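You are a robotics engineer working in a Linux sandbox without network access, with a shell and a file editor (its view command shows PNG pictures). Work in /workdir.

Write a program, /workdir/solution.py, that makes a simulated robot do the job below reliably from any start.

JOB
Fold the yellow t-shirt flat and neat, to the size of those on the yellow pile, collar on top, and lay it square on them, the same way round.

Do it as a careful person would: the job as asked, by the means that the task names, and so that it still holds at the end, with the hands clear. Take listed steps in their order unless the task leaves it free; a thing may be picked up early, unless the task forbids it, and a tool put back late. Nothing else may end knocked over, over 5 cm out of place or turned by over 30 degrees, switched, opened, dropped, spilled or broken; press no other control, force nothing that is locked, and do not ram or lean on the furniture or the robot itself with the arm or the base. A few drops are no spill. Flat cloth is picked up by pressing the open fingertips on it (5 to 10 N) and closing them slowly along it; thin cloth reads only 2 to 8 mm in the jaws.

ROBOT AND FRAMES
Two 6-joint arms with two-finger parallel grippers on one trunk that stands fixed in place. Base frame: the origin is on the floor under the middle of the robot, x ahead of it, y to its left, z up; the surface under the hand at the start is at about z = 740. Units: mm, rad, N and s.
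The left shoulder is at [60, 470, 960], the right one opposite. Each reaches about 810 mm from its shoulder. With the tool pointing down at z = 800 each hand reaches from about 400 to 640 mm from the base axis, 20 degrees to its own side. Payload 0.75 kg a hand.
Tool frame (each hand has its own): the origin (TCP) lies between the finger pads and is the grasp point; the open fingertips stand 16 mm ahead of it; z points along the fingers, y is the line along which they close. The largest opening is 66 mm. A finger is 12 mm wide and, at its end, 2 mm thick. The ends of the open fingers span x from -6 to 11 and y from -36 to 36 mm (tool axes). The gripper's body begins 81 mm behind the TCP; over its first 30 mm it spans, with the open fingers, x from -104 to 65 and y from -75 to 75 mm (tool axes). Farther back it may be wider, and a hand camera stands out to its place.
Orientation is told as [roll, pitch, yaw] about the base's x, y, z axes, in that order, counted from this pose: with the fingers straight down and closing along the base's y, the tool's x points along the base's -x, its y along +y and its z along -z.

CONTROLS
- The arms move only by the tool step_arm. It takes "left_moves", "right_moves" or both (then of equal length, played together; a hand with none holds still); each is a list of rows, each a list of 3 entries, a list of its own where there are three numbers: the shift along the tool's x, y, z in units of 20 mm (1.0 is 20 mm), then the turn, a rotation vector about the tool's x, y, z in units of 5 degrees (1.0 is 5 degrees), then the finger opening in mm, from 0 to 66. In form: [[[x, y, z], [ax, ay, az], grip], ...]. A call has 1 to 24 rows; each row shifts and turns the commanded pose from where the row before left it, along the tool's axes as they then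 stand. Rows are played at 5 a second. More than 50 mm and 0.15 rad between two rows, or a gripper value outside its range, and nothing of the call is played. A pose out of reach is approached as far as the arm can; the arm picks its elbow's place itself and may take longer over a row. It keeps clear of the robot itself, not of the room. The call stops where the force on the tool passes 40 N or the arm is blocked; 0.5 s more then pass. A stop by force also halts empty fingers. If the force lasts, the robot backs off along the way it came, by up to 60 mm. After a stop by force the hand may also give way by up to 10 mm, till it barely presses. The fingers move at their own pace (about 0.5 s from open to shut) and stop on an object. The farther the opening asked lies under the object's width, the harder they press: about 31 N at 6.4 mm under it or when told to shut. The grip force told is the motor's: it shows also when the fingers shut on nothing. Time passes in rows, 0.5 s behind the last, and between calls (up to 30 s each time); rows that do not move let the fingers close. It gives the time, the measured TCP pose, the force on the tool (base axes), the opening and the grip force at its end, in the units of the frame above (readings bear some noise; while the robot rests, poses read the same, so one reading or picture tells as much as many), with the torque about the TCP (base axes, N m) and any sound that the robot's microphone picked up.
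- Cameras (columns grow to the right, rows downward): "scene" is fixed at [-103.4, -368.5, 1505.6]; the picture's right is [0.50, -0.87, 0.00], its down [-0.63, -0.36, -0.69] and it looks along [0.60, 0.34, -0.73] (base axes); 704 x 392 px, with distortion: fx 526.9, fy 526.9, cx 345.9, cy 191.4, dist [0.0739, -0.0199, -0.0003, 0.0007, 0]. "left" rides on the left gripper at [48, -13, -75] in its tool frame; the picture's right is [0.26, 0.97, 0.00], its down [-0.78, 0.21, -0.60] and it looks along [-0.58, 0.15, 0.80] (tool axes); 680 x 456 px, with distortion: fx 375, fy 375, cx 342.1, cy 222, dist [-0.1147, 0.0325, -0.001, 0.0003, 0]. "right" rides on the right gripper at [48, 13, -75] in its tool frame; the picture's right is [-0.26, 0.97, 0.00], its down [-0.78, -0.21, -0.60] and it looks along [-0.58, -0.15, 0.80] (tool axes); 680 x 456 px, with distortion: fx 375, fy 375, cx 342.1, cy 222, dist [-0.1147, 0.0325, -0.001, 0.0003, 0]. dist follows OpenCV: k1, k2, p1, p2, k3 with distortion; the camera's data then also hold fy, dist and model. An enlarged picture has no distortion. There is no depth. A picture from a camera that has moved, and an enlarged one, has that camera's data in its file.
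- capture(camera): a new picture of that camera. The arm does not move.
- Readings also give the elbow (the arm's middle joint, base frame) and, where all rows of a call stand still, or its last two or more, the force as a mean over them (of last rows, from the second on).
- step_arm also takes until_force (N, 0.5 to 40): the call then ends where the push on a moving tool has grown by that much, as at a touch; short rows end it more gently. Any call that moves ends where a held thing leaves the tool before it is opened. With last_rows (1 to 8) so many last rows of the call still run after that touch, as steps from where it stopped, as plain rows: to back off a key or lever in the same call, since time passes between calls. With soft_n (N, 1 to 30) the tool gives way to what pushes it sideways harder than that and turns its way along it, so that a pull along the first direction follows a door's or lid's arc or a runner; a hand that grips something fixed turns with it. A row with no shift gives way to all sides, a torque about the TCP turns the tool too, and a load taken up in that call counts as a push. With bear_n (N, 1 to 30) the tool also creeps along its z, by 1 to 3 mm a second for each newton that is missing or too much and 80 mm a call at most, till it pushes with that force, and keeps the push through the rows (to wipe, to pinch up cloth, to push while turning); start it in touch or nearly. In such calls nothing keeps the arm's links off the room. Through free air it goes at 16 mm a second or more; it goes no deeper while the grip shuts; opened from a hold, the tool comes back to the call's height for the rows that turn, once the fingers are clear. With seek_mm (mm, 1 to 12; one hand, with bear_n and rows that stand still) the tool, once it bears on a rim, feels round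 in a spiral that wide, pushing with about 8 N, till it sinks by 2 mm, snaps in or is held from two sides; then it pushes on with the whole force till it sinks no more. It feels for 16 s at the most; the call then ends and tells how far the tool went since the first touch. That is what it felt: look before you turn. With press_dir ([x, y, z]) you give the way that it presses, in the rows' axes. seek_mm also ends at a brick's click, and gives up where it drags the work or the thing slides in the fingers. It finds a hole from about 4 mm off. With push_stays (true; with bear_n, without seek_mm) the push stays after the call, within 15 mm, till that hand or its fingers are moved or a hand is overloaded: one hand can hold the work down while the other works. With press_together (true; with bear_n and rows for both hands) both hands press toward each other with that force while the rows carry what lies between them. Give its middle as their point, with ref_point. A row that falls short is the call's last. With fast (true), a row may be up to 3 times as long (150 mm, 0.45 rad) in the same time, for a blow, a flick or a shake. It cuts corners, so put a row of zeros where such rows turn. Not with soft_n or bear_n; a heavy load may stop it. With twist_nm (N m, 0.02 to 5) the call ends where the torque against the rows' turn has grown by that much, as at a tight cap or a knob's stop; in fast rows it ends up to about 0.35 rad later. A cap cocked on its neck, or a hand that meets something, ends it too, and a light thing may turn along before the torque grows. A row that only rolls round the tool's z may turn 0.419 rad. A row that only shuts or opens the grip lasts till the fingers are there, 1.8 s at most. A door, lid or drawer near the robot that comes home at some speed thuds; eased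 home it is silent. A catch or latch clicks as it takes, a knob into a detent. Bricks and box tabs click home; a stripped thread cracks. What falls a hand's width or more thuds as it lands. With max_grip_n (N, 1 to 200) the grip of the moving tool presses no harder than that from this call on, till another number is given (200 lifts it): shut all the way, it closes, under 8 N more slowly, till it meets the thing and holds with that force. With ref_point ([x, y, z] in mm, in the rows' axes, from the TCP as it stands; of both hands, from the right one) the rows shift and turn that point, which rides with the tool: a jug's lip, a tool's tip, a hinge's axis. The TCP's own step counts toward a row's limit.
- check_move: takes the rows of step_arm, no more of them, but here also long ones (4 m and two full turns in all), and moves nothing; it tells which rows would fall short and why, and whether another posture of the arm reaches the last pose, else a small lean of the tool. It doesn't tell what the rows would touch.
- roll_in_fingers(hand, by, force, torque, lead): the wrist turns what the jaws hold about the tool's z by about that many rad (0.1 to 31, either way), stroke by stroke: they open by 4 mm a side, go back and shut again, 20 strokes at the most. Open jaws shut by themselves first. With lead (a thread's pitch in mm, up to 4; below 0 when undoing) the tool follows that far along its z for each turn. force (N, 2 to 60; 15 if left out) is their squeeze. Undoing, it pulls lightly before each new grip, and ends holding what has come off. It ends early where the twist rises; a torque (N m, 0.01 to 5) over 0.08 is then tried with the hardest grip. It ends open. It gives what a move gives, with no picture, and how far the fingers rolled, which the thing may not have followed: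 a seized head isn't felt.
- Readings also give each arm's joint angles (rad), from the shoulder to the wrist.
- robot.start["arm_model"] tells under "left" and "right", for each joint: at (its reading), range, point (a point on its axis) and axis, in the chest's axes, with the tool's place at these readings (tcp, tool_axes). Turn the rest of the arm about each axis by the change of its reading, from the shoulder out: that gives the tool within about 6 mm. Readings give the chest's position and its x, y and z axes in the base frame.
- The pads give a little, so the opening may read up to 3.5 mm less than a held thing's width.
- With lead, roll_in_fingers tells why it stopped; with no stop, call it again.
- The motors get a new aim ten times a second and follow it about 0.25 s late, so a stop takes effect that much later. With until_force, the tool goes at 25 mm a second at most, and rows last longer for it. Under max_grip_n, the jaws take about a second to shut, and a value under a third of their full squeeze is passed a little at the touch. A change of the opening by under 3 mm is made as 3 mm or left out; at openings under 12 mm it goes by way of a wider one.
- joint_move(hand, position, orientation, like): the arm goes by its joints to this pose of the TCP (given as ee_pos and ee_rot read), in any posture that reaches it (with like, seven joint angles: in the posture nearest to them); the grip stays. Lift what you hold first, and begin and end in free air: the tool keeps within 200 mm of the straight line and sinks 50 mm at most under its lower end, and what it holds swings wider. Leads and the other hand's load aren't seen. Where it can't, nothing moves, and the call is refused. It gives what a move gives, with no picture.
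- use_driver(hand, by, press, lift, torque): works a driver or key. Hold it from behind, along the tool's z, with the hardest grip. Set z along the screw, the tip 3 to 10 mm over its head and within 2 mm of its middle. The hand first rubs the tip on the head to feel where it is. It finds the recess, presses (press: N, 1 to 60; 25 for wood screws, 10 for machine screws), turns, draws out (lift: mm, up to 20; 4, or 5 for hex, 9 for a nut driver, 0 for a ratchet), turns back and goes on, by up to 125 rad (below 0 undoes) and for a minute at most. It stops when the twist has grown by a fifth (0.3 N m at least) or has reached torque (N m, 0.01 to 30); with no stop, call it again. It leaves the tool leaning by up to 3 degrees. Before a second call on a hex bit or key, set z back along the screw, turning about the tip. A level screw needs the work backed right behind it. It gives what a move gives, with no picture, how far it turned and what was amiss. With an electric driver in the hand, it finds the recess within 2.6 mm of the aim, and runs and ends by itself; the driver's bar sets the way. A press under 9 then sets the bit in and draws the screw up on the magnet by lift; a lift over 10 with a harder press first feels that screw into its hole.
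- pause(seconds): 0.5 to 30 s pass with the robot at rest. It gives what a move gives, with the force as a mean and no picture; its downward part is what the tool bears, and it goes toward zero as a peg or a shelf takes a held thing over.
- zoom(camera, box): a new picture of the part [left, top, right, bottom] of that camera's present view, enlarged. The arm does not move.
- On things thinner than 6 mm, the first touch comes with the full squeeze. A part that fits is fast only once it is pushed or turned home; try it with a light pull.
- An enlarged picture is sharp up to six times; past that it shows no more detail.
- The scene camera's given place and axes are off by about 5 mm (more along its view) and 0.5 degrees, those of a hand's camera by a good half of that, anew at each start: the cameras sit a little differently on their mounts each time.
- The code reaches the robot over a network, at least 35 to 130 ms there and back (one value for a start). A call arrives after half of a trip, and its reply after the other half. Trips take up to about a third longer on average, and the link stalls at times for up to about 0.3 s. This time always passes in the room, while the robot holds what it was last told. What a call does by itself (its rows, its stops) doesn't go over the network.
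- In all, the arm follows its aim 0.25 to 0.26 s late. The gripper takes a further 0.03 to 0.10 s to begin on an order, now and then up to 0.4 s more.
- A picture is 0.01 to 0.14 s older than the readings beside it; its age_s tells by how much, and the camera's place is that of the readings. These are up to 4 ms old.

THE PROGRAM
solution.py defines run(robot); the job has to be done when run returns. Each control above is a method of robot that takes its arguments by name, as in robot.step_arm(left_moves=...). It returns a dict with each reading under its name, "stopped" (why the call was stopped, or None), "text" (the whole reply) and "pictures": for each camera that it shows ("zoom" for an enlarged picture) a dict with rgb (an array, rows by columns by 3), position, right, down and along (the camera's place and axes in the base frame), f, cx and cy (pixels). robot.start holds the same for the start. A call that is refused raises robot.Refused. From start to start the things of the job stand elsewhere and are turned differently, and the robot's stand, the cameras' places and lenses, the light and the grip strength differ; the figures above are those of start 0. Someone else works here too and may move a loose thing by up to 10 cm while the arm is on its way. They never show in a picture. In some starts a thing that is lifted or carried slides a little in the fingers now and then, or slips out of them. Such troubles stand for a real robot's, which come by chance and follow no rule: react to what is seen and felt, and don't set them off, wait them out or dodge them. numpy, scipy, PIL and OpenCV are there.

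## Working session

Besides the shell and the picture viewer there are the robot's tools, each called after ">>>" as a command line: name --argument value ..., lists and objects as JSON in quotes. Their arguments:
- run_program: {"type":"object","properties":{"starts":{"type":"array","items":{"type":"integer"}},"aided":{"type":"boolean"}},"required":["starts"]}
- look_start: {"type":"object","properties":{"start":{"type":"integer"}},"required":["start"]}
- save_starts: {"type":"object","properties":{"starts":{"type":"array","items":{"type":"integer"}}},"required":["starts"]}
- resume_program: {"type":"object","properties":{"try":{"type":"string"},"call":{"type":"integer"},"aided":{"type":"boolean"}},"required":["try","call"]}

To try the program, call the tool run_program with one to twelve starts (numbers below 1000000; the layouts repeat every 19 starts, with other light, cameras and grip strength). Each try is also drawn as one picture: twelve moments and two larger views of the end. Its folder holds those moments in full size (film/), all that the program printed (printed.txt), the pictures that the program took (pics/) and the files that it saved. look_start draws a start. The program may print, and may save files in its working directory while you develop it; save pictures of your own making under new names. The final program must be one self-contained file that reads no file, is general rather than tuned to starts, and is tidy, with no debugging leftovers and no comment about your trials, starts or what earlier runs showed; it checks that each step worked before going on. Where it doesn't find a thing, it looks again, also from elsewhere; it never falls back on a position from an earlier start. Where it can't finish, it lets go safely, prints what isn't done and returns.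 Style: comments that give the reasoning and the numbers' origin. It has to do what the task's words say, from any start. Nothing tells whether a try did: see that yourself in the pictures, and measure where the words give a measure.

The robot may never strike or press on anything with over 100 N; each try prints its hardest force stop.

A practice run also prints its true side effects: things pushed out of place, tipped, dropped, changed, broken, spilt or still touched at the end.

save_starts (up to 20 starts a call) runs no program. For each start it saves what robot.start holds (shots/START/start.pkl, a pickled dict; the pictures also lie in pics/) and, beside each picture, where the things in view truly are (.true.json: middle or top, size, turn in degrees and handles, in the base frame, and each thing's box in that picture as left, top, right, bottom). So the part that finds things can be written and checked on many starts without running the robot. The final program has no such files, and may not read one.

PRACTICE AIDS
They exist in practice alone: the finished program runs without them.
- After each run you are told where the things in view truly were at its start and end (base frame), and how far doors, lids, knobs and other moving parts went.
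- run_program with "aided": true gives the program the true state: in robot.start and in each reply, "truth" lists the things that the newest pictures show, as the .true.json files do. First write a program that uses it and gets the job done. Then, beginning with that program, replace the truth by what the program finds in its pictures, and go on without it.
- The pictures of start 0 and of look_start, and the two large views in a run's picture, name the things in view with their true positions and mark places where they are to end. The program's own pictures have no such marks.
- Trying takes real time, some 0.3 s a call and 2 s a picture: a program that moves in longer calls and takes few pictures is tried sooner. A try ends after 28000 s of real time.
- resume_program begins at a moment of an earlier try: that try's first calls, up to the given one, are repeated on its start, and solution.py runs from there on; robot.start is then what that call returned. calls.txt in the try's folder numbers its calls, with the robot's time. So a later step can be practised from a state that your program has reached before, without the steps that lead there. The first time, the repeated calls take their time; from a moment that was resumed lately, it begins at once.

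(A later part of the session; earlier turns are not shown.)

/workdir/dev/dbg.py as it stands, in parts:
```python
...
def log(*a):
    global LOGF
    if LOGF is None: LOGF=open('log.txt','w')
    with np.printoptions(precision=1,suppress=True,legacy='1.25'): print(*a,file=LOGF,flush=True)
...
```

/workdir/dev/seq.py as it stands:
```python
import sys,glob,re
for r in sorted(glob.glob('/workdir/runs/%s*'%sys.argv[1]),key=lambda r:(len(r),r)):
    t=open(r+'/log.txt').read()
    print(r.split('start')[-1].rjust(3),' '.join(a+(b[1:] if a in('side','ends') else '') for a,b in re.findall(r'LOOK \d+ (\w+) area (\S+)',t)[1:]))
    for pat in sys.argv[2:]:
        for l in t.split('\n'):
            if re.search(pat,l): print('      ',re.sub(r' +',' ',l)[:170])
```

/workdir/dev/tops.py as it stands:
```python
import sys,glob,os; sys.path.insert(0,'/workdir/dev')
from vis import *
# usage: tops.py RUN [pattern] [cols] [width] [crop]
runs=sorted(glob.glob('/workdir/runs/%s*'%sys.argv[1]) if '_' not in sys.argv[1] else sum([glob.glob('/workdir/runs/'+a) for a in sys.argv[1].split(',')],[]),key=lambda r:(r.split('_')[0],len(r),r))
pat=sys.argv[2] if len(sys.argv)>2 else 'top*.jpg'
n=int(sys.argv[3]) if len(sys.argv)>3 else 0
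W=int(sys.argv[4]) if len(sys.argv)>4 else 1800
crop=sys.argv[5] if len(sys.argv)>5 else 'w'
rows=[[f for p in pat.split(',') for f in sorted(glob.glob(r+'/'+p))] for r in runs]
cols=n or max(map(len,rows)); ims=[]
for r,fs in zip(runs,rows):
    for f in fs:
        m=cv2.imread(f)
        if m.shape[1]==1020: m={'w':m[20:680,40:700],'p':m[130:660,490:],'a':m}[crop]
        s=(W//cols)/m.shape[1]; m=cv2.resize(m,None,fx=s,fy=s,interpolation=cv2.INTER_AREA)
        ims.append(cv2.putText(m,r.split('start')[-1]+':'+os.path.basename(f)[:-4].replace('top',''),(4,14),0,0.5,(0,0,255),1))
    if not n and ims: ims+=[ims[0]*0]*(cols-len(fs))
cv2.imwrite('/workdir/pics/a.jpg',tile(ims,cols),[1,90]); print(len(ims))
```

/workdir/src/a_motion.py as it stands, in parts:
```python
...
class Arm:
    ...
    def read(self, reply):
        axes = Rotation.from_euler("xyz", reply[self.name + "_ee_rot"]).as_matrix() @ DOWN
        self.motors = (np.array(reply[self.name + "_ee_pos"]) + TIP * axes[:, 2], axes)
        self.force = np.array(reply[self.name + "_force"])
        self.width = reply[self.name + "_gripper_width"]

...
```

View /workdir/pics/a.jpg

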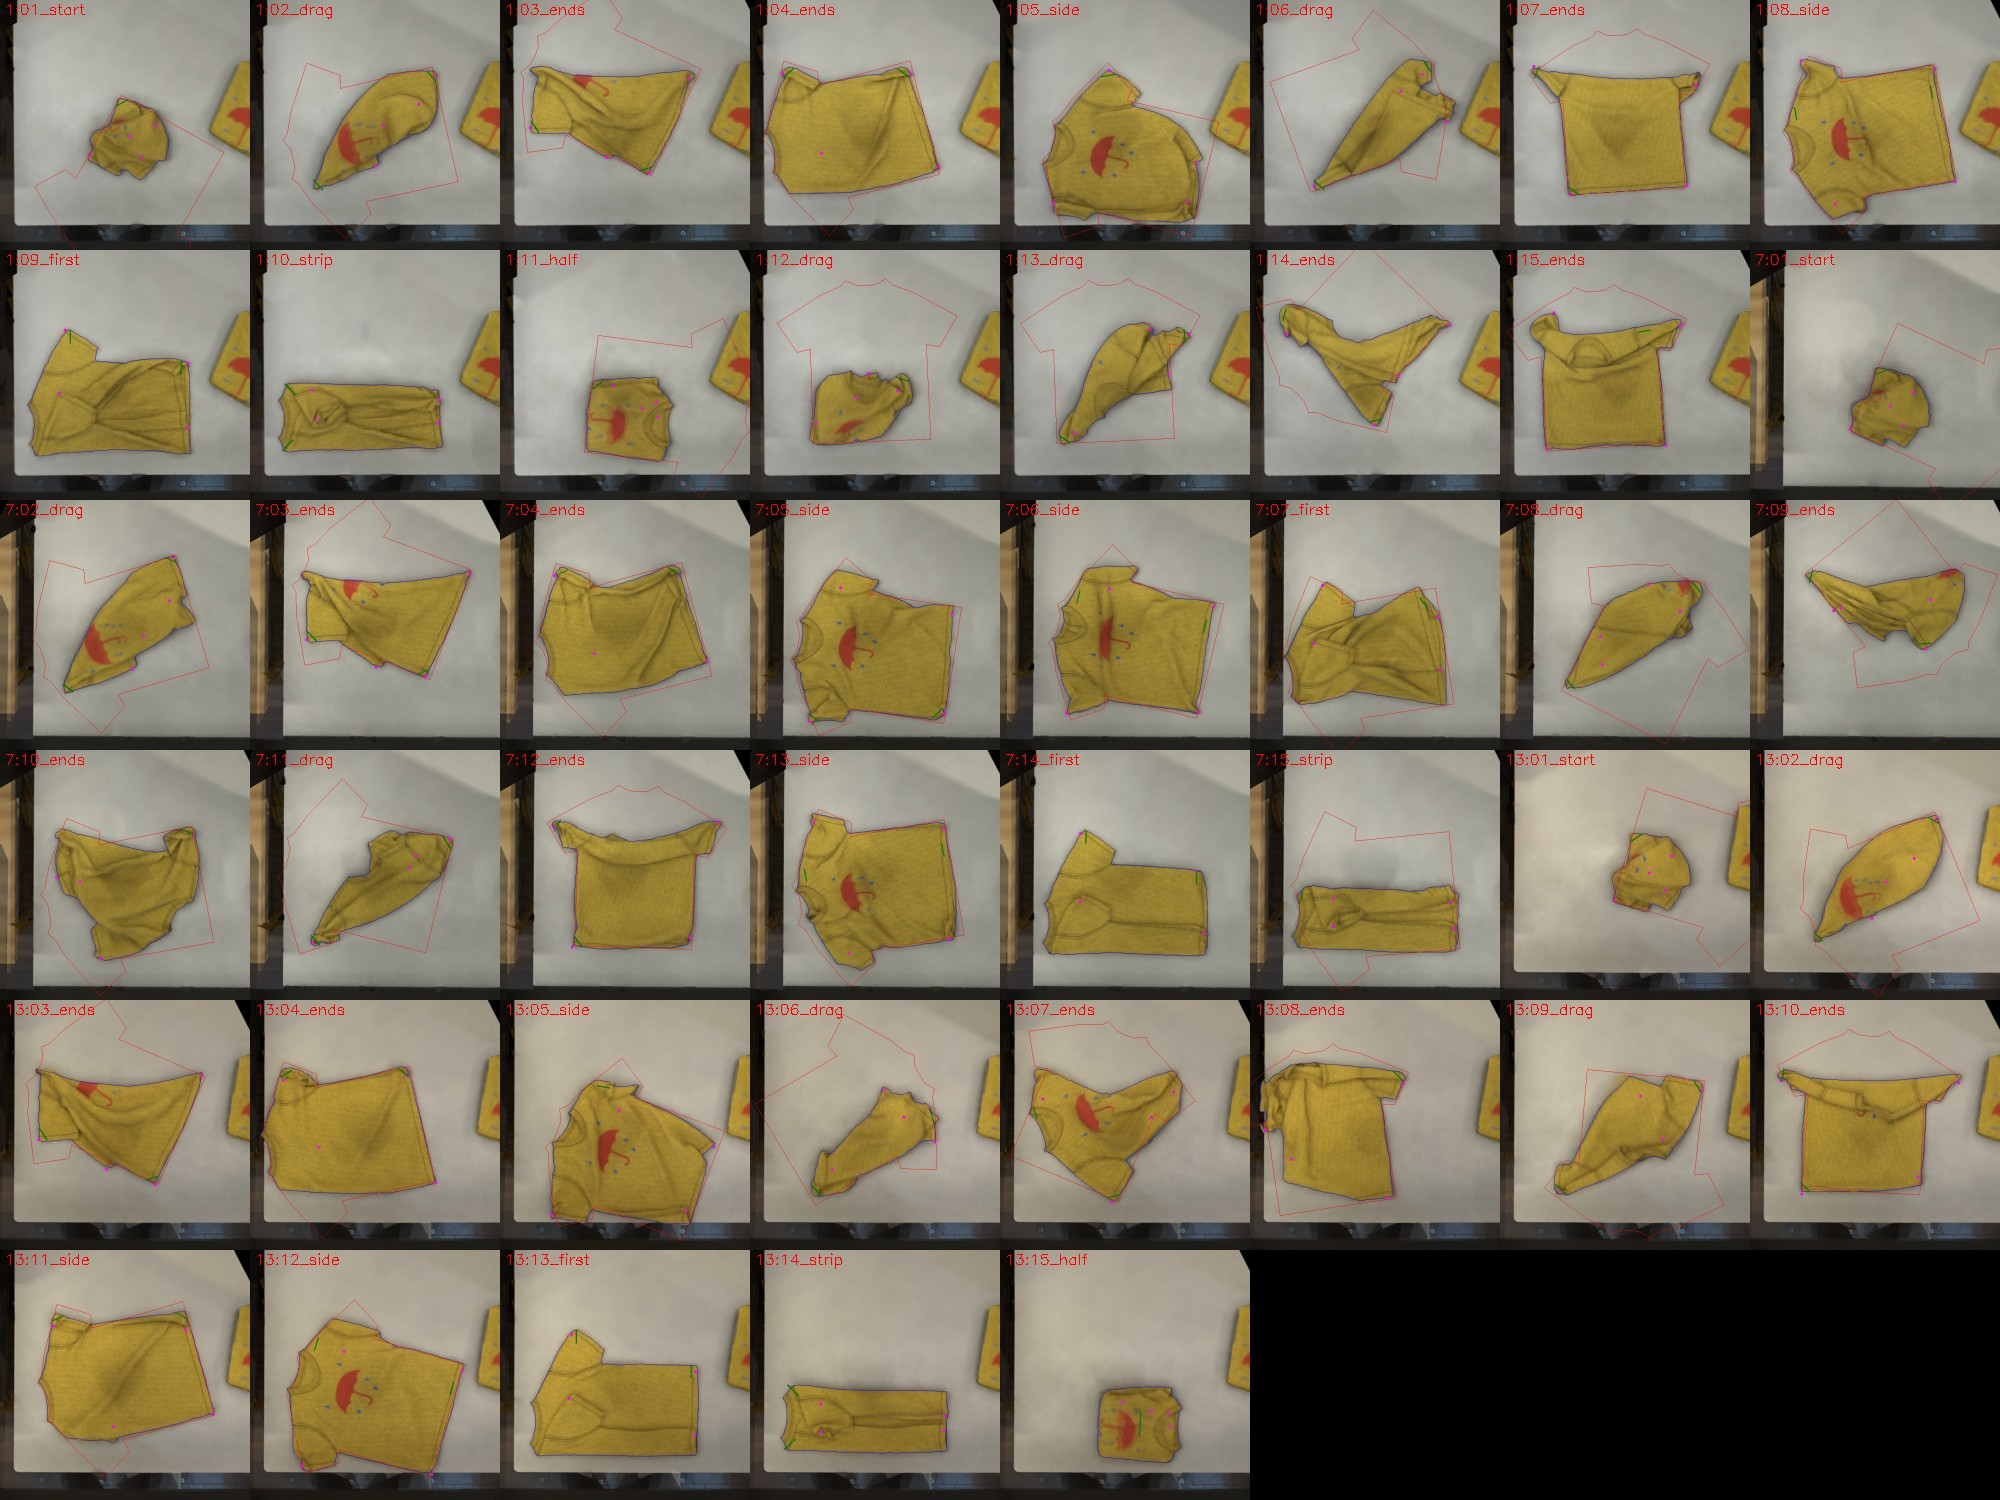

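```bash
cd /workdir && python3 dev/tops.py 036_start0,036_start4,036_start5,036_start6,036_start12,036_start15,036_start17 'top0[3-7]*.jpg' 8 2000; python3 dev/seq.py 036 'first side' 'RECT the strip' | grep -v '^ *[0-9]* drag' | head -50
```

```text
35
        first side 6.742152527358201 [14.2 3.4] [ 334.6 -244.4 1. -158.2]
        RECT the strip [355. -16.] 90.0 [436. 178.] bulges [2. 6. 0.] fill 0.94 lump 10.3 print 
        first side 11.399574326540744 [ 4. 12.4] [ 319. -235.3 9.8 -147.3]
        first side 5.693233929766677 [182.1 56.5] [ 196.5 -106. 51. -130.5]
        NOT fold_second_side the first side's fold is not straight and flat
        RECT the strip [357. -12.] 90.0 [432. 182.] bulges [6. 4. 6.] fill 0.91 lump 20.9 print 
        first side 2.4424696938984596 [ 6. 44.3] [ 326.9 -234.6 41. -172. ]
        NOT fold_second_side the first side's fold is not straight and flat
        first side 2.214022095661619 [17.4 17.2] [ 305.9 -244.6 -3.5 -138.1]
        first side 3.099939454898731 [178. 87.8] [385.6 -71.7 -3.4 -67.3]
        NOT fold_second_side the first side's fold is not straight and flat
        RECT the strip [343. -62.] 90.0 [444. 162.] bulges [ 2. 4. 12.] fill 0.92 lump 13.8 print 
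        RECT the strip [343. -61.] 90.0 [442. 162.] bulges [ 2. 2. 12.] fill 0.93 lump 14.6 print 
        RECT the strip [343. -62.] 90.0 [444. 162.] bulges [ 2. 2. 14.] fill 0.93 lump 13.4 print 
        first side 53.81753483477348 [57.9 43.8] [ 309.1 -294.4 -32.2 -184.6]
        NOT fold_second_side the first side's fold is not straight and flat
        first side 56.31510301709022 [42.9 44. ] [ 324.8 -280.8 -24.4 -191.6]
        NOT fold_second_side the first side's fold is not straight and flat
        first side 55.57699854086337 [43.4 44.3] [ 319. -281.3 -28.4 -189. ]
        NOT fold_second_side the first side's fold is not straight and flat
        first side 44.743758951343665 [38.7 43.6] [ 310.9 -275. -24.9 -190.8]
        NOT fold_second_side the first side's fold is not straight and flat
        first side 3.0356139025877837 [15. 8.7] [ 336.9 -236.9 8. -158.6]
        first side 3.35701370397544 [171.1 74.9] [393.3 -82.5 7.3 -80.5]
        NOT fold_second_side the first side's fold is not straight and flat
        RECT the strip [352.4 -40.9] 91.0 [440.2 173.3] bulges [2.2 3.6 2.9] fill 0.94 lump 10.8 print 
        first side 31.92385100037751 [20.7 39.1] [ 316.9 -217.9 37.7 -165.2]
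        NOT fold_second_side the first side's fold is not straight and flat
        first side 6.462838250718562 [ 7.3 27.1] [ 329.2 -238.9 17.3 -134.2]
        first side 3.9842064217644406 [169.6 67.2] [386.9 -81.3 22.2 -91.5]
        NOT fold_second_side the first side's fold is not straight and flat
        RECT the strip [358. -52.4] 88.0 [438.1 182.1] bulges [ 2.9 15.9 1.7] fill 0.88 lump 11.9 print 
        first side 5.913052216595474 [5.9 7.2] [ 322.1 -243.9 3.9 -148.9]
        RECT the strip [354. -18.] 90.0 [436. 180.] bulges [2. 4. 2.] fill 0.94 lump 13.6 print 
        first side 3.4998078477659362 [7.6 4.9] [ 325.6 -244.7 4.3 -152.7]
        RECT the strip [351. -23.4] 88.0 [440.2 176.9] bulges [2.3 8.2 2.5] fill 0.92 lump 9.6 print 
        first side 3.8285599006881057 [13.6 30.1] [ 318.2 -225. 27.6 -166.9]
        NOT fold_second_side the first side's fold is not straight and flat
        first side 8.345167631271124 [14.5 4.9] [ 336.4 -237.2 0.8 -150.2]
        first side 9.02024586726688 [174.8 58.1] [ 221.9 -94.7 28.8 -104.5]
        NOT fold_second_side the first side's fold is not straight and flat
        first side 2.971391889219774 [36.7 12.3] [ 294.1 -214.2 12.3 -155.3]
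        RECT the strip [359.5 -16.5] 88.0 [436.6 184.9] bulges [ 4.4 13. 6. ] fill 0.89 lump 7.7 print 
```

View /workdir/pics/a.jpg

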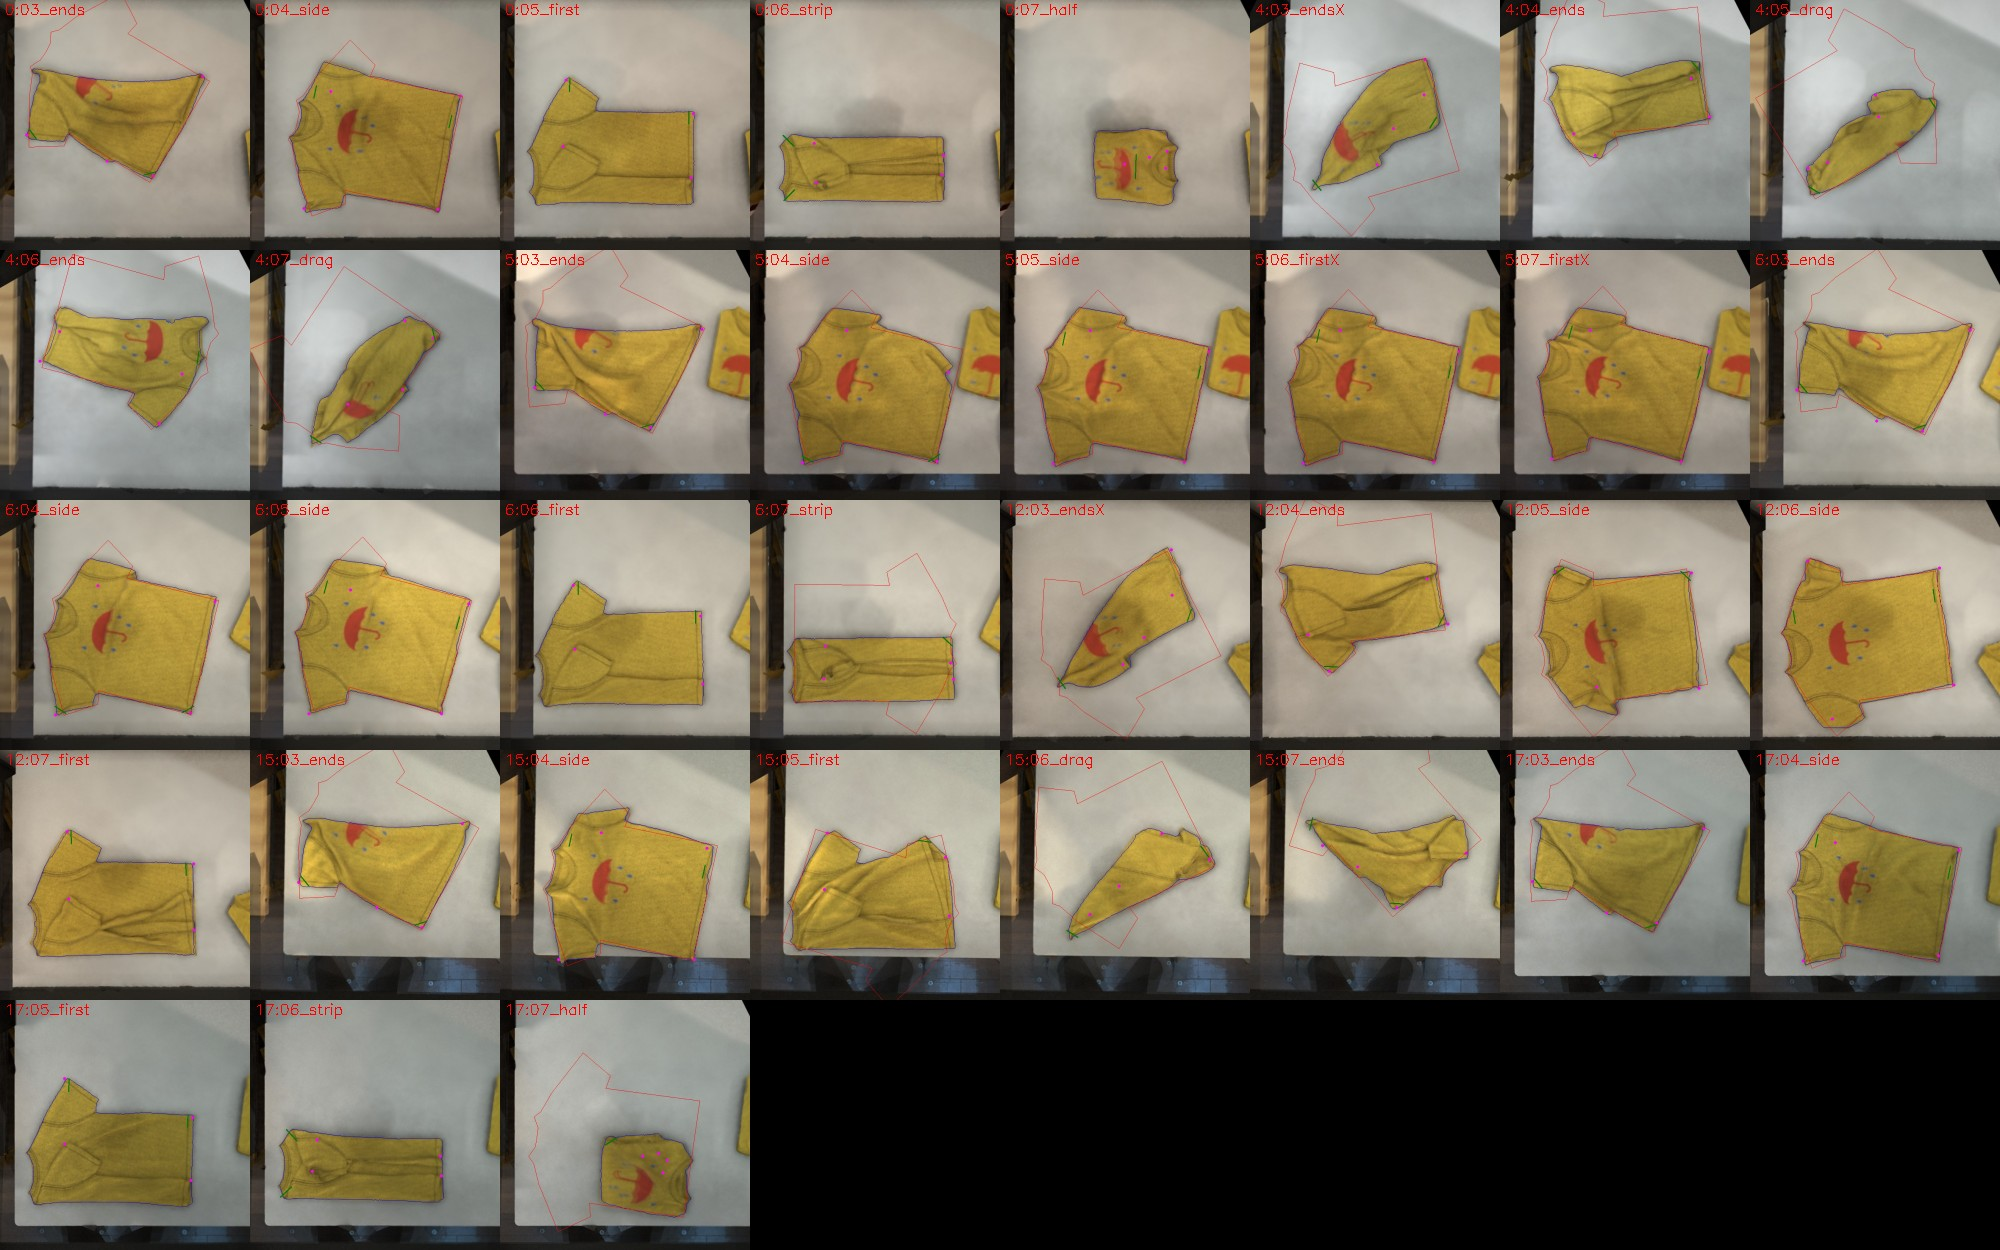

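```bash
cd /workdir && cat > dev/mv.py <<'EOF'
import sys,glob,re
# usage: mv.py RUN start:look ... : the log of the move before that look
for a in sys.argv[2:]:
    s,k=a.split(':'); t=open(f'/workdir/runs/{sys.argv[1]}_start{s}/log.txt').read()
    j=t.find(f'LOOK {k} '); t=t[t.index(f'LOOK {int(k)-1} '):j]; print('==',a)
    for l in t.split('\n')[2:]:
        if re.search(r'w 6[56]\S* \|.*w 6[56]',l) or 'fit agr' in l: continue
        print(re.sub(r' +',' ',re.sub(r' real \d+|array','',l))[:230])
EOF
python3 dev/mv.py 036 0:5 17:5 3:5 15:5 1:9 5:6 | grep -v 'rows [12] '
```

```text
== 0:5
 plan cost 1.55 cpu 2.1 [('l', 'off', 0.0, 'z0', ([-0.1, -0.5]), 'z1', ([ 0., -0.])), ('r', 'off', 0.0, 'z0', ([-0., -0.]), 'z1', ([-0., -0.]))] to [[265, 165, 10], [265, -215, 10]]
MOVE [('l', ([556.3, 107.5]), -12.0), ('r', ([ 478.6, -249.1]), -12.0)]
 #107 rows 6 t 151.8 | l at [555 110 822] err [-1 3 2] F [-9 5 2] w 33.8 | r at [ 484 -252 826] err [ 5 -3 6] F [2 1 3] w 34.0
 #110 rows 3 t 154.3 | l at [559 106 748] err [ 4 -2 14] F [-8 7 12] w 34.0 | r at [ 480 -249 742] err [ 7 -1 7] F [0 0 9] w 34.0
 #111 rows 8 t 156.6 | l at [559 103 748] err [ 5 -5 12] F [-2 0 10] w 5.1 | r at [ 480 -248 742] err [ 7 -1 5] F [-4 -2 6] w 4.9
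 #113 rows 24 t 163.0 | l at [298 165 761] err [33 0 11] F [ 4 -4 -4] w 2.7 | r at [ 302 -219 762] err [36 -3 12] F [ 5 5 -4] w 3.0
 #115 rows 7 t 166.1 | l at [264 167 859] err [-1 2 -6] F [ 1 0 -4] w 29.7 | r at [ 266 -221 858] err [ 1 -6 -7] F [ 0 -1 -4] w 30.0
 DID fold_first_side

== 17:5
 plan cost 1.61 cpu 1.6 [('l', 'off', 15.0, 'z0', ([ 0. , -0.3]), 'z1', ([-0., 0.])), ('r', 'off', -0.0, 'z0', ([-0., -0.]), 'z1', ([-0., -0.]))] to [[265, 165, 10], [265, -210, 10]]
MOVE [('l', ([560. , 103.6]), -12.0), ('r', ([ 476.1, -247. ]), -12.0)]
 #111 rows 14 t 151.3 | l at [558 104 820] err [-2 1 0] F [-11 7 1] w 33.8 | r at [ 480 -245 826] err [4 2 6] F [1 0 3] w 34.1
 #114 rows 3 t 153.9 | l at [561 103 741] err [ 3 -3 7] F [0 1 4] w 33.8 | r at [ 477 -246 742] err [4 4 8] F [-3 -1 8] w 34.1
 #116 rows 8 t 156.9 | l at [559 100 741] err [ 2 -6 8] F [-6 4 5] w 2.8 | r at [ 477 -245 742] err [4 4 6] F [-2 -1 7] w 6.2
 #118 rows 24 t 163.8 | l at [299 165 761] err [35 0 11] F [ 5 -5 -3] w 2.5 | r at [ 300 -211 762] err [36 -1 12] F [ 4 5 -4] w 3.4
 #120 rows 7 t 166.8 | l at [265 165 858] err [ 0 0 -7] F [ 0 -1 -3] w 29.4 | r at [ 265 -211 860] err [ 0 -1 -5] F [ 0 0 -5] w 30.4
 DID fold_first_side

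== 3:5
 plan cost 1.67 cpu 1.1 [('l', 'off', 15.0, 'z0', ([ 0. , -0.3]), 'z1', ([-0. , 0.2])), ('r', 'off', 0.0, 'z0', ([-0., -0.]), 'z1', ([-0., -0.]))] to [[265, 139, 10], [265, -239, 10]]
MOVE [('l', ([556.4, 95.9]), -12.0), ('r', ([ 476.9, -258.7]), -12.0)]
 #106 rows 6 t 147.1 | l at [557 96 822] err [1 0 2] F [-5 3 1] w 33.7 | r at [ 484 -259 826] err [ 7 -1 6] F [1 0 2] w 34.0
 #109 rows 3 t 149.6 | l at [558 94 747] err [ 3 -4 13] F [-2 2 8] w 34.0 | r at [ 479 -260 745] err [ 8 -1 11] F [-2 -1 10] w 34.0
 #110 rows 8 t 152.4 | l at [557 91 747] err [ 3 -7 11] F [-1 0 8] w 5.2 | r at [ 478 -259 745] err [ 7 -1 9] F [2 1 9] w 2.2
 #112 rows 24 t 159.4 | l at [298 140 760] err [34 1 10] F [ 4 -7 -4] w 2.2 | r at [ 300 -243 762] err [35 -3 12] F [ 4 4 -3] w 1.9
 #114 rows 7 t 162.5 | l at [267 136 857] err [ 1 3 -7] F [-1 -1 -4] w 30.3 | r at [ 265 -246 860] err [ 0 -6 -5] F [ 1 0 -4] w 30.0
 DID fold_first_side

== 15:5
 plan cost 2.11 cpu 1.7 [('l', 'off', 30.0, 'z0', ([ 0.1, -0.3]), 'z1', ([0.1, 0.1])), ('r', 'off', 0.0, 'z0', ([0., 0.]), 'z1', ([-0., -0.]))] to [[278, 131, 10], [278, -246, 10]]
MOVE [('l', ([561.8, 93.6]), -12.0), ('r', ([ 478. , -258.1]), -12.0)]
 #106 rows 7 t 141.6 | l at [564 92 828] err [ 2 -1 8] F [ 2 -1 3] w 34.0 | r at [ 482 -258 825] err [4 1 5] F [2 1 1] w 33.7
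 #109 rows 3 t 144.0 | l at [564 91 746] err [ 5 -5 14] F [-2 2 9] w 34.2 | r at [ 480 -258 744] err [ 6 1 10] F [-1 -2 10] w 33.9
 #110 rows 8 t 146.2 | l at [562 87 746] err [ 3 -9 12] F [ 1 -2 10] w 4.3 | r at [ 480 -257 744] err [6 2 8] F [-2 -1 10] w 2.2
 #112 rows 24 t 152.6 | l at [311 129 762] err [32 -2 12] F [ 5 -6 -3] w 2.7 | r at [ 314 -247 762] err [36 -1 12] F [ 5 5 -4] w 2.1
 #114 rows 7 t 155.7 | l at [273 130 857] err [ 0 2 -7] F [ 0 0 -5] w 29.5 | r at [ 277 -249 858] err [-1 -4 -7] F [ 0 0 -4] w 30.1
 DID fold_first_side

== 1:9
 plan cost 1.28 cpu 1.3 [('l', 'off', -0.0, 'z0', ([ 0., -0.]), 'z1', ([-0., 0.])), ('r', 'off', 0.0, 'z0', ([ 0., -0.]), 'z1', ([-0., -0.]))] to [[265, 165, 10], [265, -214, 10]]
MOVE [('l', ([499.6, 159.1]), 11.0), ('r', ([ 556.5, -200. ]), 11.0)]
 #188 rows 7 t 263.5 | l at [502 154 825] err [ 2 -5 5] F [0 0 2] w 33.8 | r at [ 556 -200 818] err [ 0 0 -2] F [-10 -5 1] w 33.8
 #191 rows 3 t 265.8 | l at [499 159 739] err [ 1 -5 6] F [-1 0 3] w 33.8 | r at [ 556 -199 742] err [3 4 5] F [2 2 3] w 33.8
 #196 rows 8 t 270.9 | l at [500 158 738] err [ 2 -6 8] F [-1 0 6] w 4.7 | r at [ 557 -198 736] err [4 5 7] F [-4 -2 7] w 3.4
 #198 rows 24 t 277.4 | l at [298 164 762] err [34 0 12] F [ 4 -6 -3] w 4.3 | r at [ 300 -211 761] err [35 2 11] F [ 4 4 -3] w 2.8
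 #200 rows 7 t 280.3 | l at [264 170 860] err [-1 5 -5] F [ 0 0 -3] w 30.4 | r at [ 264 -217 858] err [-1 -3 -7] F [ 1 0 -4] w 29.8
 DID fold_first_side

== 5:6
 plan cost 1.60 cpu 1.5 [('l', 'off', 15.0, 'z0', ([ 0. , -0.3]), 'z1', ([-0., 0.])), ('r', 'off', 0.0, 'z0', ([-0., -0.]), 'z1', ([ 0., -0.]))] to [[265, 165, 10], [265, -218, 10]]
MOVE [('l', ([565. , 110.2]), -12.0), ('r', ([ 476.6, -246.7]), -12.0)]
 #125 rows 6 t 174.7 | l at [562 114 819] err [-3 3 -1] F [-12 7 0] w 33.9 | r at [ 478 -247 862] err [ 2 -1 3] F [0 0 2] w 33.6
 #128 rows 3 t 177.1 | l at [565 109 743] err [-1 -2 8] F [-11 6 10] w 33.9 | r at [ 477 -245 778] err [2 1 5] F [2 2 3] w 33.6
 #134 rows 8 t 183.3 | l at [566 105 743] err [ 0 -6 7] F [ 2 -1 7] w 5.1 | r at [ 476 -245 762] err [ 0 1 -1] F [-4 -2 1] w 0.0
 #136 rows 7 t 186.2 | l at [559 123 847] err [ -5 0 -21] F [ 0 0 -3] w 29.4 | r at [ 472 -249 897] err [ -5 -3 -12] F [ 0 0 -3] w 30.1
INTERRUPTED fold_first_side the right hand missed the cloth
 DID fold_first_side
```

```bash
cd /workdir && python3 dev/crops.py 036_start0,036_start12,036_start13,036_start17,036_start1 'strip:0,half,slid,towed,squared' 380 470; python3 dev/mv.py 036 4:12 6:8 17:7 | grep -v 'rows [12] ' | head -40; python3 dev/seq.py 036 'RECT the packet' STACK | uniq | cut -c1-140 | grep -v ' ends'
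```

```text
== 4:12
 RECT the strip [343. -62.] 90.0 [444. 162.] bulges [ 2. 4. 12.] fill 0.92 lump 13.8 print 
 unreachable the left hand cannot follow the cloth's way [[409.0, -226.0, 30.0], [275.0, -232.0, 30.0]]
 unreachable the left hand cannot follow the cloth's way [[409.0, -206.0, 30.0], [275.0, -212.0, 30.0]]
 unreachable the left hand cannot follow the cloth's way [[409.0, -186.0, 30.0], [275.0, -192.0, 30.0]]
 plan cost 2.88 cpu 2.5 [('l', 'off', -0.0, 'z0', ([-0.2, 0.2]), 'z1', ([ 0.3, -0.6])), ('r', 'off', 15.0, 'z0', ([0.2, 0.3]), 'z1', ([0.1, 0.2]))] to [[409, -166, 30], [275, -172, 30]]
MOVE [('l', ([404., 136.]), 45.0), ('r', ([280., 130.]), 135.0)]
 #247 rows 14 t 350.6 | l at [407 133 825] err [ 3 -3 5] F [0 0 4] w 39.8 | r at [280 133 815] err [ 1 3 -5] F [ -3 -10 1] w 39.4
 #250 rows 3 t 353.1 | l at [404 136 740] err [ 4 -4 7] F [1 0 4] w 39.8 | r at [281 127 744] err [ 4 -1 5] F [-1 -4 3] w 39.4
 > right hand out of reach, approached as far as the arm can: row 3 (row 3: the arm would meet the robot's body; short by 3.0 mm and 0.0 rad)
 #251 rows 7 t 355.1 | l at [405 133 834] err [ -7 5 -19] F [ 0 -1 -3] w 29.8 | r at [273 113 837] err [ -2 -4 -20] F [ 1 2 -4] w 29.6
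INTERRUPTED fold_in_half a pose was out of reach
 DID fold_in_half

== 6:8
 RECT the strip [352.4 -40.9] 91.0 [440.2 173.3] bulges [2.2 3.6 2.9] fill 0.94 lump 10.8 print 
 unreachable the left hand cannot follow the cloth's way [[431.0, -207.0, 30.0], [283.0, -207.0, 30.0]]
 unreachable the left hand cannot follow the cloth's way [[431.0, -187.0, 30.0], [283.0, -187.0, 30.0]]
 unreachable the right hand cannot follow the cloth's way [[430.0, -167.0, 30.0], [282.0, -168.0, 30.0]]
 unreachable the right hand cannot follow the cloth's way [[430.0, -147.0, 30.0], [282.0, -148.0, 30.0]]
 NOT fold_in_half the cloth is out of reach
 first side 3.35701370397544 [171.1 74.9] [393.3 -82.5 7.3 -80.5]
 NOT fold_second_side the first side's fold is not straight and flat
 NOT fold_first_side the shirt does not lie open, face up and with its collar to the left
 plan cost 0.82 cpu 0.6 [('r', 'off', 0.0, 'z0', ([0., 0.]), 'z1', ([-0.1, 0.2]))] to [[300, 110, 12]]
MOVE [('r', ([ 425.7, -242.5]), -133.0)]
 #161 rows 8 t 232.7 | l at [ 372 402 1157] err [ 2 2 -3] F [ 5 -1 6] w 66.0 | r at [ 428 -240 825] err [3 3 5] F [1 0 3] w 34.0
 #164 rows 3 t 235.1 | l at [ 372 402 1157] err [ 2 2 -3] F [ 4 -1 3] w 66.0 | r at [ 427 -242 743] err [3 3 8] F [0 0 8] w 34.3
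 #165 rows 8 t 237.3 | l at [ 372 402 1157] err [ 2 2 -3] F [ 4 -1 3] w 66.0 | r at [ 426 -242 742] err [3 3 5] F [-3 -2 9] w 3.7
 #167 rows 24 t 244.3 | l at [ 372 402 1157] err [ 1 2 -3] F [ 3 -1 2] w 66.0 | r at [ 589 -200 1198] err [ 292 -306 446] F [1 1 3] w 1.9
 #168 rows 23 t 249.8 | l at [ 371 402 1157] err [ 1 2 -3] F [3 0 1] w 66.0 | r at [301 108 749] err [ 2 -2 -3] F [ -5 -11 1] w 1.9
 #169 rows 7 t 251.8 | l at [ 371 402 1157] err [ 1 2 -3] F [3 0 1] w 66.0 | r at [300 98 843] err [ -3 -4 -23] F [ 0 1 -4] w 29.8
 DID spread

== 17:7
 RECT the strip [359.5 -16.5] 88.0 [436.6 184.9] bulges [ 4.4 13. 6. ] fill 0.89 lump 7.7 print 
 unreachable the left hand cannot follow the cloth's way [[435.0, -196.0, 30.0], [275.0, -181.0, 30.0]]
 unreachable the left hand cannot follow the cloth's way [[435.0, -176.0, 30.0], [276.0, -161.0, 30.0]]
 plan cost 4.14 cpu 2.5 [('l', 'off', -15.0, 'z0', ([-0.1, 0.2]), 'z1', ([ 0.2, -0.7])), ('r', 'off', 30.0, 'z0', ([0.2, 0.6]), 'z1', ([0.1, 0.2]))] to [[436, -156, 30], [276, -141, 30]]
MOVE [('l', ([442.5, 169.8]), 43.0), ('r', ([292.7, 184.2]), 133.0)]
        RECT the packet [359.7 -78.6] -92.0 [225.3 202.8] bulges [3. 7.6 1.8] fill 0.87 lump 9.1 print [-144.8 -11.4]
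        RECT the packet [ 606.5 -214.4] -0.0 [222. 194.1] bulges [0.6 3.6 0.6] fill 0.91 lump 10.1 print [-141.9 -5.3]
        RECT the packet [ 356.7 -459. ] 6.0 [222. 207.4] bulges [2.4 2. 1.1] fill 0.9 lump 9.6 print [-149.3 -10.5]
        RECT the packet [ 358. -458.2] 5.0 [220.4 205.2] bulges [2.7 2.1 0.5] fill 0.91 lump 9.0 print [-147.4 -8.5]
        STACK off [-8.2 -2.8] 1.9 corners 16.5
        STACK off [-6.8 -2.1] 0.4 corners 11.9
        RECT the packet [358.5 -62.2] -94.0 [229.9 221.3] bulges [8.2 3.7 5.6] fill 0.85 lump 31.4 print [-147.7 -23.1]
        RECT the packet [350.8 -92. ] -89.0 [223.2 206.6] bulges [0.7 4.5 6.8] fill 0.89 lump 19.6 print [-137.9 -22. ]
        RECT the packet [ 426. -105.8] -1.0 [224.9 204.2] bulges [2.6 2.6 3.8] fill 0.88 lump 18.7 print [-136.7 -19.5]
        RECT the packet [ 434.7 -103.1] 10.0 [226. 203.7] bulges [3.2 1.8 4.7] fill 0.87 lump 20.6 print [-137.9 -19.6]
        RECT the packet [ 340.3 -448.7] 30.0 [217.8 217.3] bulges [2.9 1.3 2.9] fill 0.86 lump 17.7 print [-141.7 -27.6]
        RECT the packet [ 343.8 -443.6] 33.0 [224.7 218.7] bulges [3. 2. 3.8] fill 0.84 lump 13.2 print [-146.1 -20.2]
        STACK off [-7.4 -5.8] -1.6 corners 22.4
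        STACK off [-1.8 -3.2] 1.1 corners 19.7
        RECT the packet [340.3 -90.3] -92.0 [224. 200.4] bulges [2.3 1.9 1.5] fill 0.89 lump 25.4 print [-145.8 -21.2]
```

View /workdir/pics/a.jpg

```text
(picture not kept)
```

```bash
cd /workdir && ls runs | cut -c1-3 | uniq -c | tr '\n' ' '; sed -n '/def fold_in_half/,/def tow_onto/p' old/src_024/f_job.py | head -60; ls runs/024_start0 | tr '\n' ' '; ls runs/023_start0 | tr '\n' ' '; which gcc g++ cc clang; python3 -c "import numba" ; python3 -c "import mujoco"
```

```text
      1 002       1 003       1 004       4 005      12 006       6 007      12 008       1 009       1 010       1 011      12 012       1 013       1 014       1 015       1 016       1 017       1 018       1 019       1 020       1 021       1 022      12 023      12 024       1 025       1 026       1 027       1 028       1 029       1 030       1 031       1 032       1 033       1 034       1 035      12 036     def fold_in_half(self):
        """Carry the hem's corners, pinched across the side folds, over to the shoulders."""
        shirt = self.see_shirt()
        strip = shirt.box(LEFT[:2])
        up, left = strip.axes
        self.check_rectangle(shirt, strip, NECK[0], "the strip")
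        edges = [shirt.rim(strip.place((35 - strip.size[0] / 2, 0)), side * left, 14) for side in (1, -1)]

        def option(inset):
            grabs = [Grab(shirt.rim(edge, -up, inset), left, 36) for edge in edges]
            # The fold moves half as far as the hem, and its roll takes up some cloth.
            travel = 2 * (strip.size[0] - (self.room.pile.size[0] - 29) - inset - 50)

            def at(share, height, **more):
                return Station([(*(grab.spot + share * travel * up + 3 * side * left), height)
                                for grab, side in zip(grabs, (1, -1))],
                               step=25, **more)

            return grabs, [at(0.2, 90), at(0.5, 150), at(0.78, 100), at(1, 28, lean=-0.8 * up, care=0.5)]

        self.move_cloth(map(option, range(25, 80, 10)))

    def check_rectangle(self, cloth, box, long, name):
        """The task's measures of neatness: size within 25 mm, nothing sticking out by 15 mm."""
        up, left = box.axes
        bulges = []
        for outward, along, (depth, breadth) in ((left, up, box.size[::-1]), (-left, up, box.size[::-1]),
                                                 (-up, left, box.size)):
            rims = [cloth.rim(box.origin + share * breadth * along, outward) for share in np.linspace(-0.35, 0.35, 9)]
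            bulges.append(depth / 2 - np.median((rims - box.origin) @ outward))
        log("  RECT", name, box.origin, np.degrees(heading(box.up)).round(), box.size, "bulges", np.array(bulges),
            "fill", round(cloth.area / np.prod(box.size), 2))
        require(np.all(np.abs(box.size - (long, self.room.pile.size[1])) < 25 + VAR.get("lax", 0)), f"{name} is not of the right size")
        require(max(bulges) < 15 + VAR.get("lax", 0), f"something sticks out of {name}")

    # Stacking

    def hitch(self, size, end):
        """The right-hand corner of the collar end (1) or of the folded end (-1), as pinched."""
        return np.array([end * (size[0] / 2 - (34 if end > 0 else 14)), 12 - size[1] / 2])

    def towing_cost(self, packet, end):
        """The sharpest bend on the way to the pile, in rad per 100 mm; bends on the pile count double."""
        frames = towing(packet, self.room.pile, self.hitch(packet.size, end))
        corners = np.array([frame.corners() for frame in frames])
        hands = np.array([frame.place(self.hitch(packet.size, end)) for frame in frames])
        if corners[..., 0].min() < self.room.near - 40 or hands[:, 0].min() < min(250, hands[-1, 0]):
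            return np.inf
        centres, ups = np.array([frame.origin for frame in frames]), np.array([frame.up for frame in frames])
        bends = 100 * np.abs(wrap(np.diff(heading(ups)))) / length(np.diff(centres, axis=0))
        return np.max(bends * np.linspace(1, 2, len(bends)))

    def runways(self, size):
        """Places on the bare table from which the packet can be towed onto the pile, best first."""
        options = []
        for x, y, angle in itertools.product(range(340, 581, 20), range(-190, 61, 25), range(-60, 61, 10)):
            packet = Frame(np.array([x, y], float), direction(np.radians(angle)), size)
            corners = packet.corners()
            # Both hands must reach their corner, and above the place where the packet first touches.
            hands = [packet.place([(-size[0] / 2, size[1] / 2), (170, size[1] / 2)], arm.side) for arm in self.arms]
calls.txt film film.png log.txt offsets.pkl pics pileviews.pkl printed.txt rel01.jpg rel02.jpg rel03.jpg rel04.jpg rel05.jpg rel06.jpg rel07.jpg rel08.jpg rel09.jpg rel10.jpg rel11.jpg rel12.jpg rel13.jpg snap01.jpg snap02.jpg snap03.jpg snap04.jpg snap05.jpg snap06.jpg snap07.jpg snap08.jpg snap09.jpg snap10.jpg snap11.jpg snap12.jpg solution.py state.pkl top01_spread.jpg top02_spread.jpg top03_spread.jpg top04_spread.jpg top05_spread.jpg top06_second.jpg top07_in_hal.jpg top08_turn_o.jpg top09_tow_on.jpg top10_pile.jpg top11_pile.jpg top12_pile.jpg top13_pile.jpg views01.pkl views02.pkl views03.pkl views04.pkl views05.pkl views06.pkl views07.pkl views08.pkl views09.pkl views10.pkl views11.pkl views12.pkl views13.pkl calls.txt film film.png log.txt offsets.pkl pics pileviews.pkl printed.txt solution.py which: no gcc in (/usr/local/sbin:/usr/local/bin:/usr/sbin:/usr/bin:/sbin:/bin)
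which: no g++ in (/usr/local/sbin:/usr/local/bin:/usr/sbin:/usr/bin:/sbin:/bin)
which: no cc in (/usr/local/sbin:/usr/local/bin:/usr/sbin:/usr/bin:/sbin:/bin)
which: no clang in (/usr/local/sbin:/usr/local/bin:/usr/sbin:/usr/bin:/sbin:/bin)
Traceback (most recent call last):
  File "<string>", line 1, in <module>
    import numba
ModuleNotFoundError: No module named 'numba'
```

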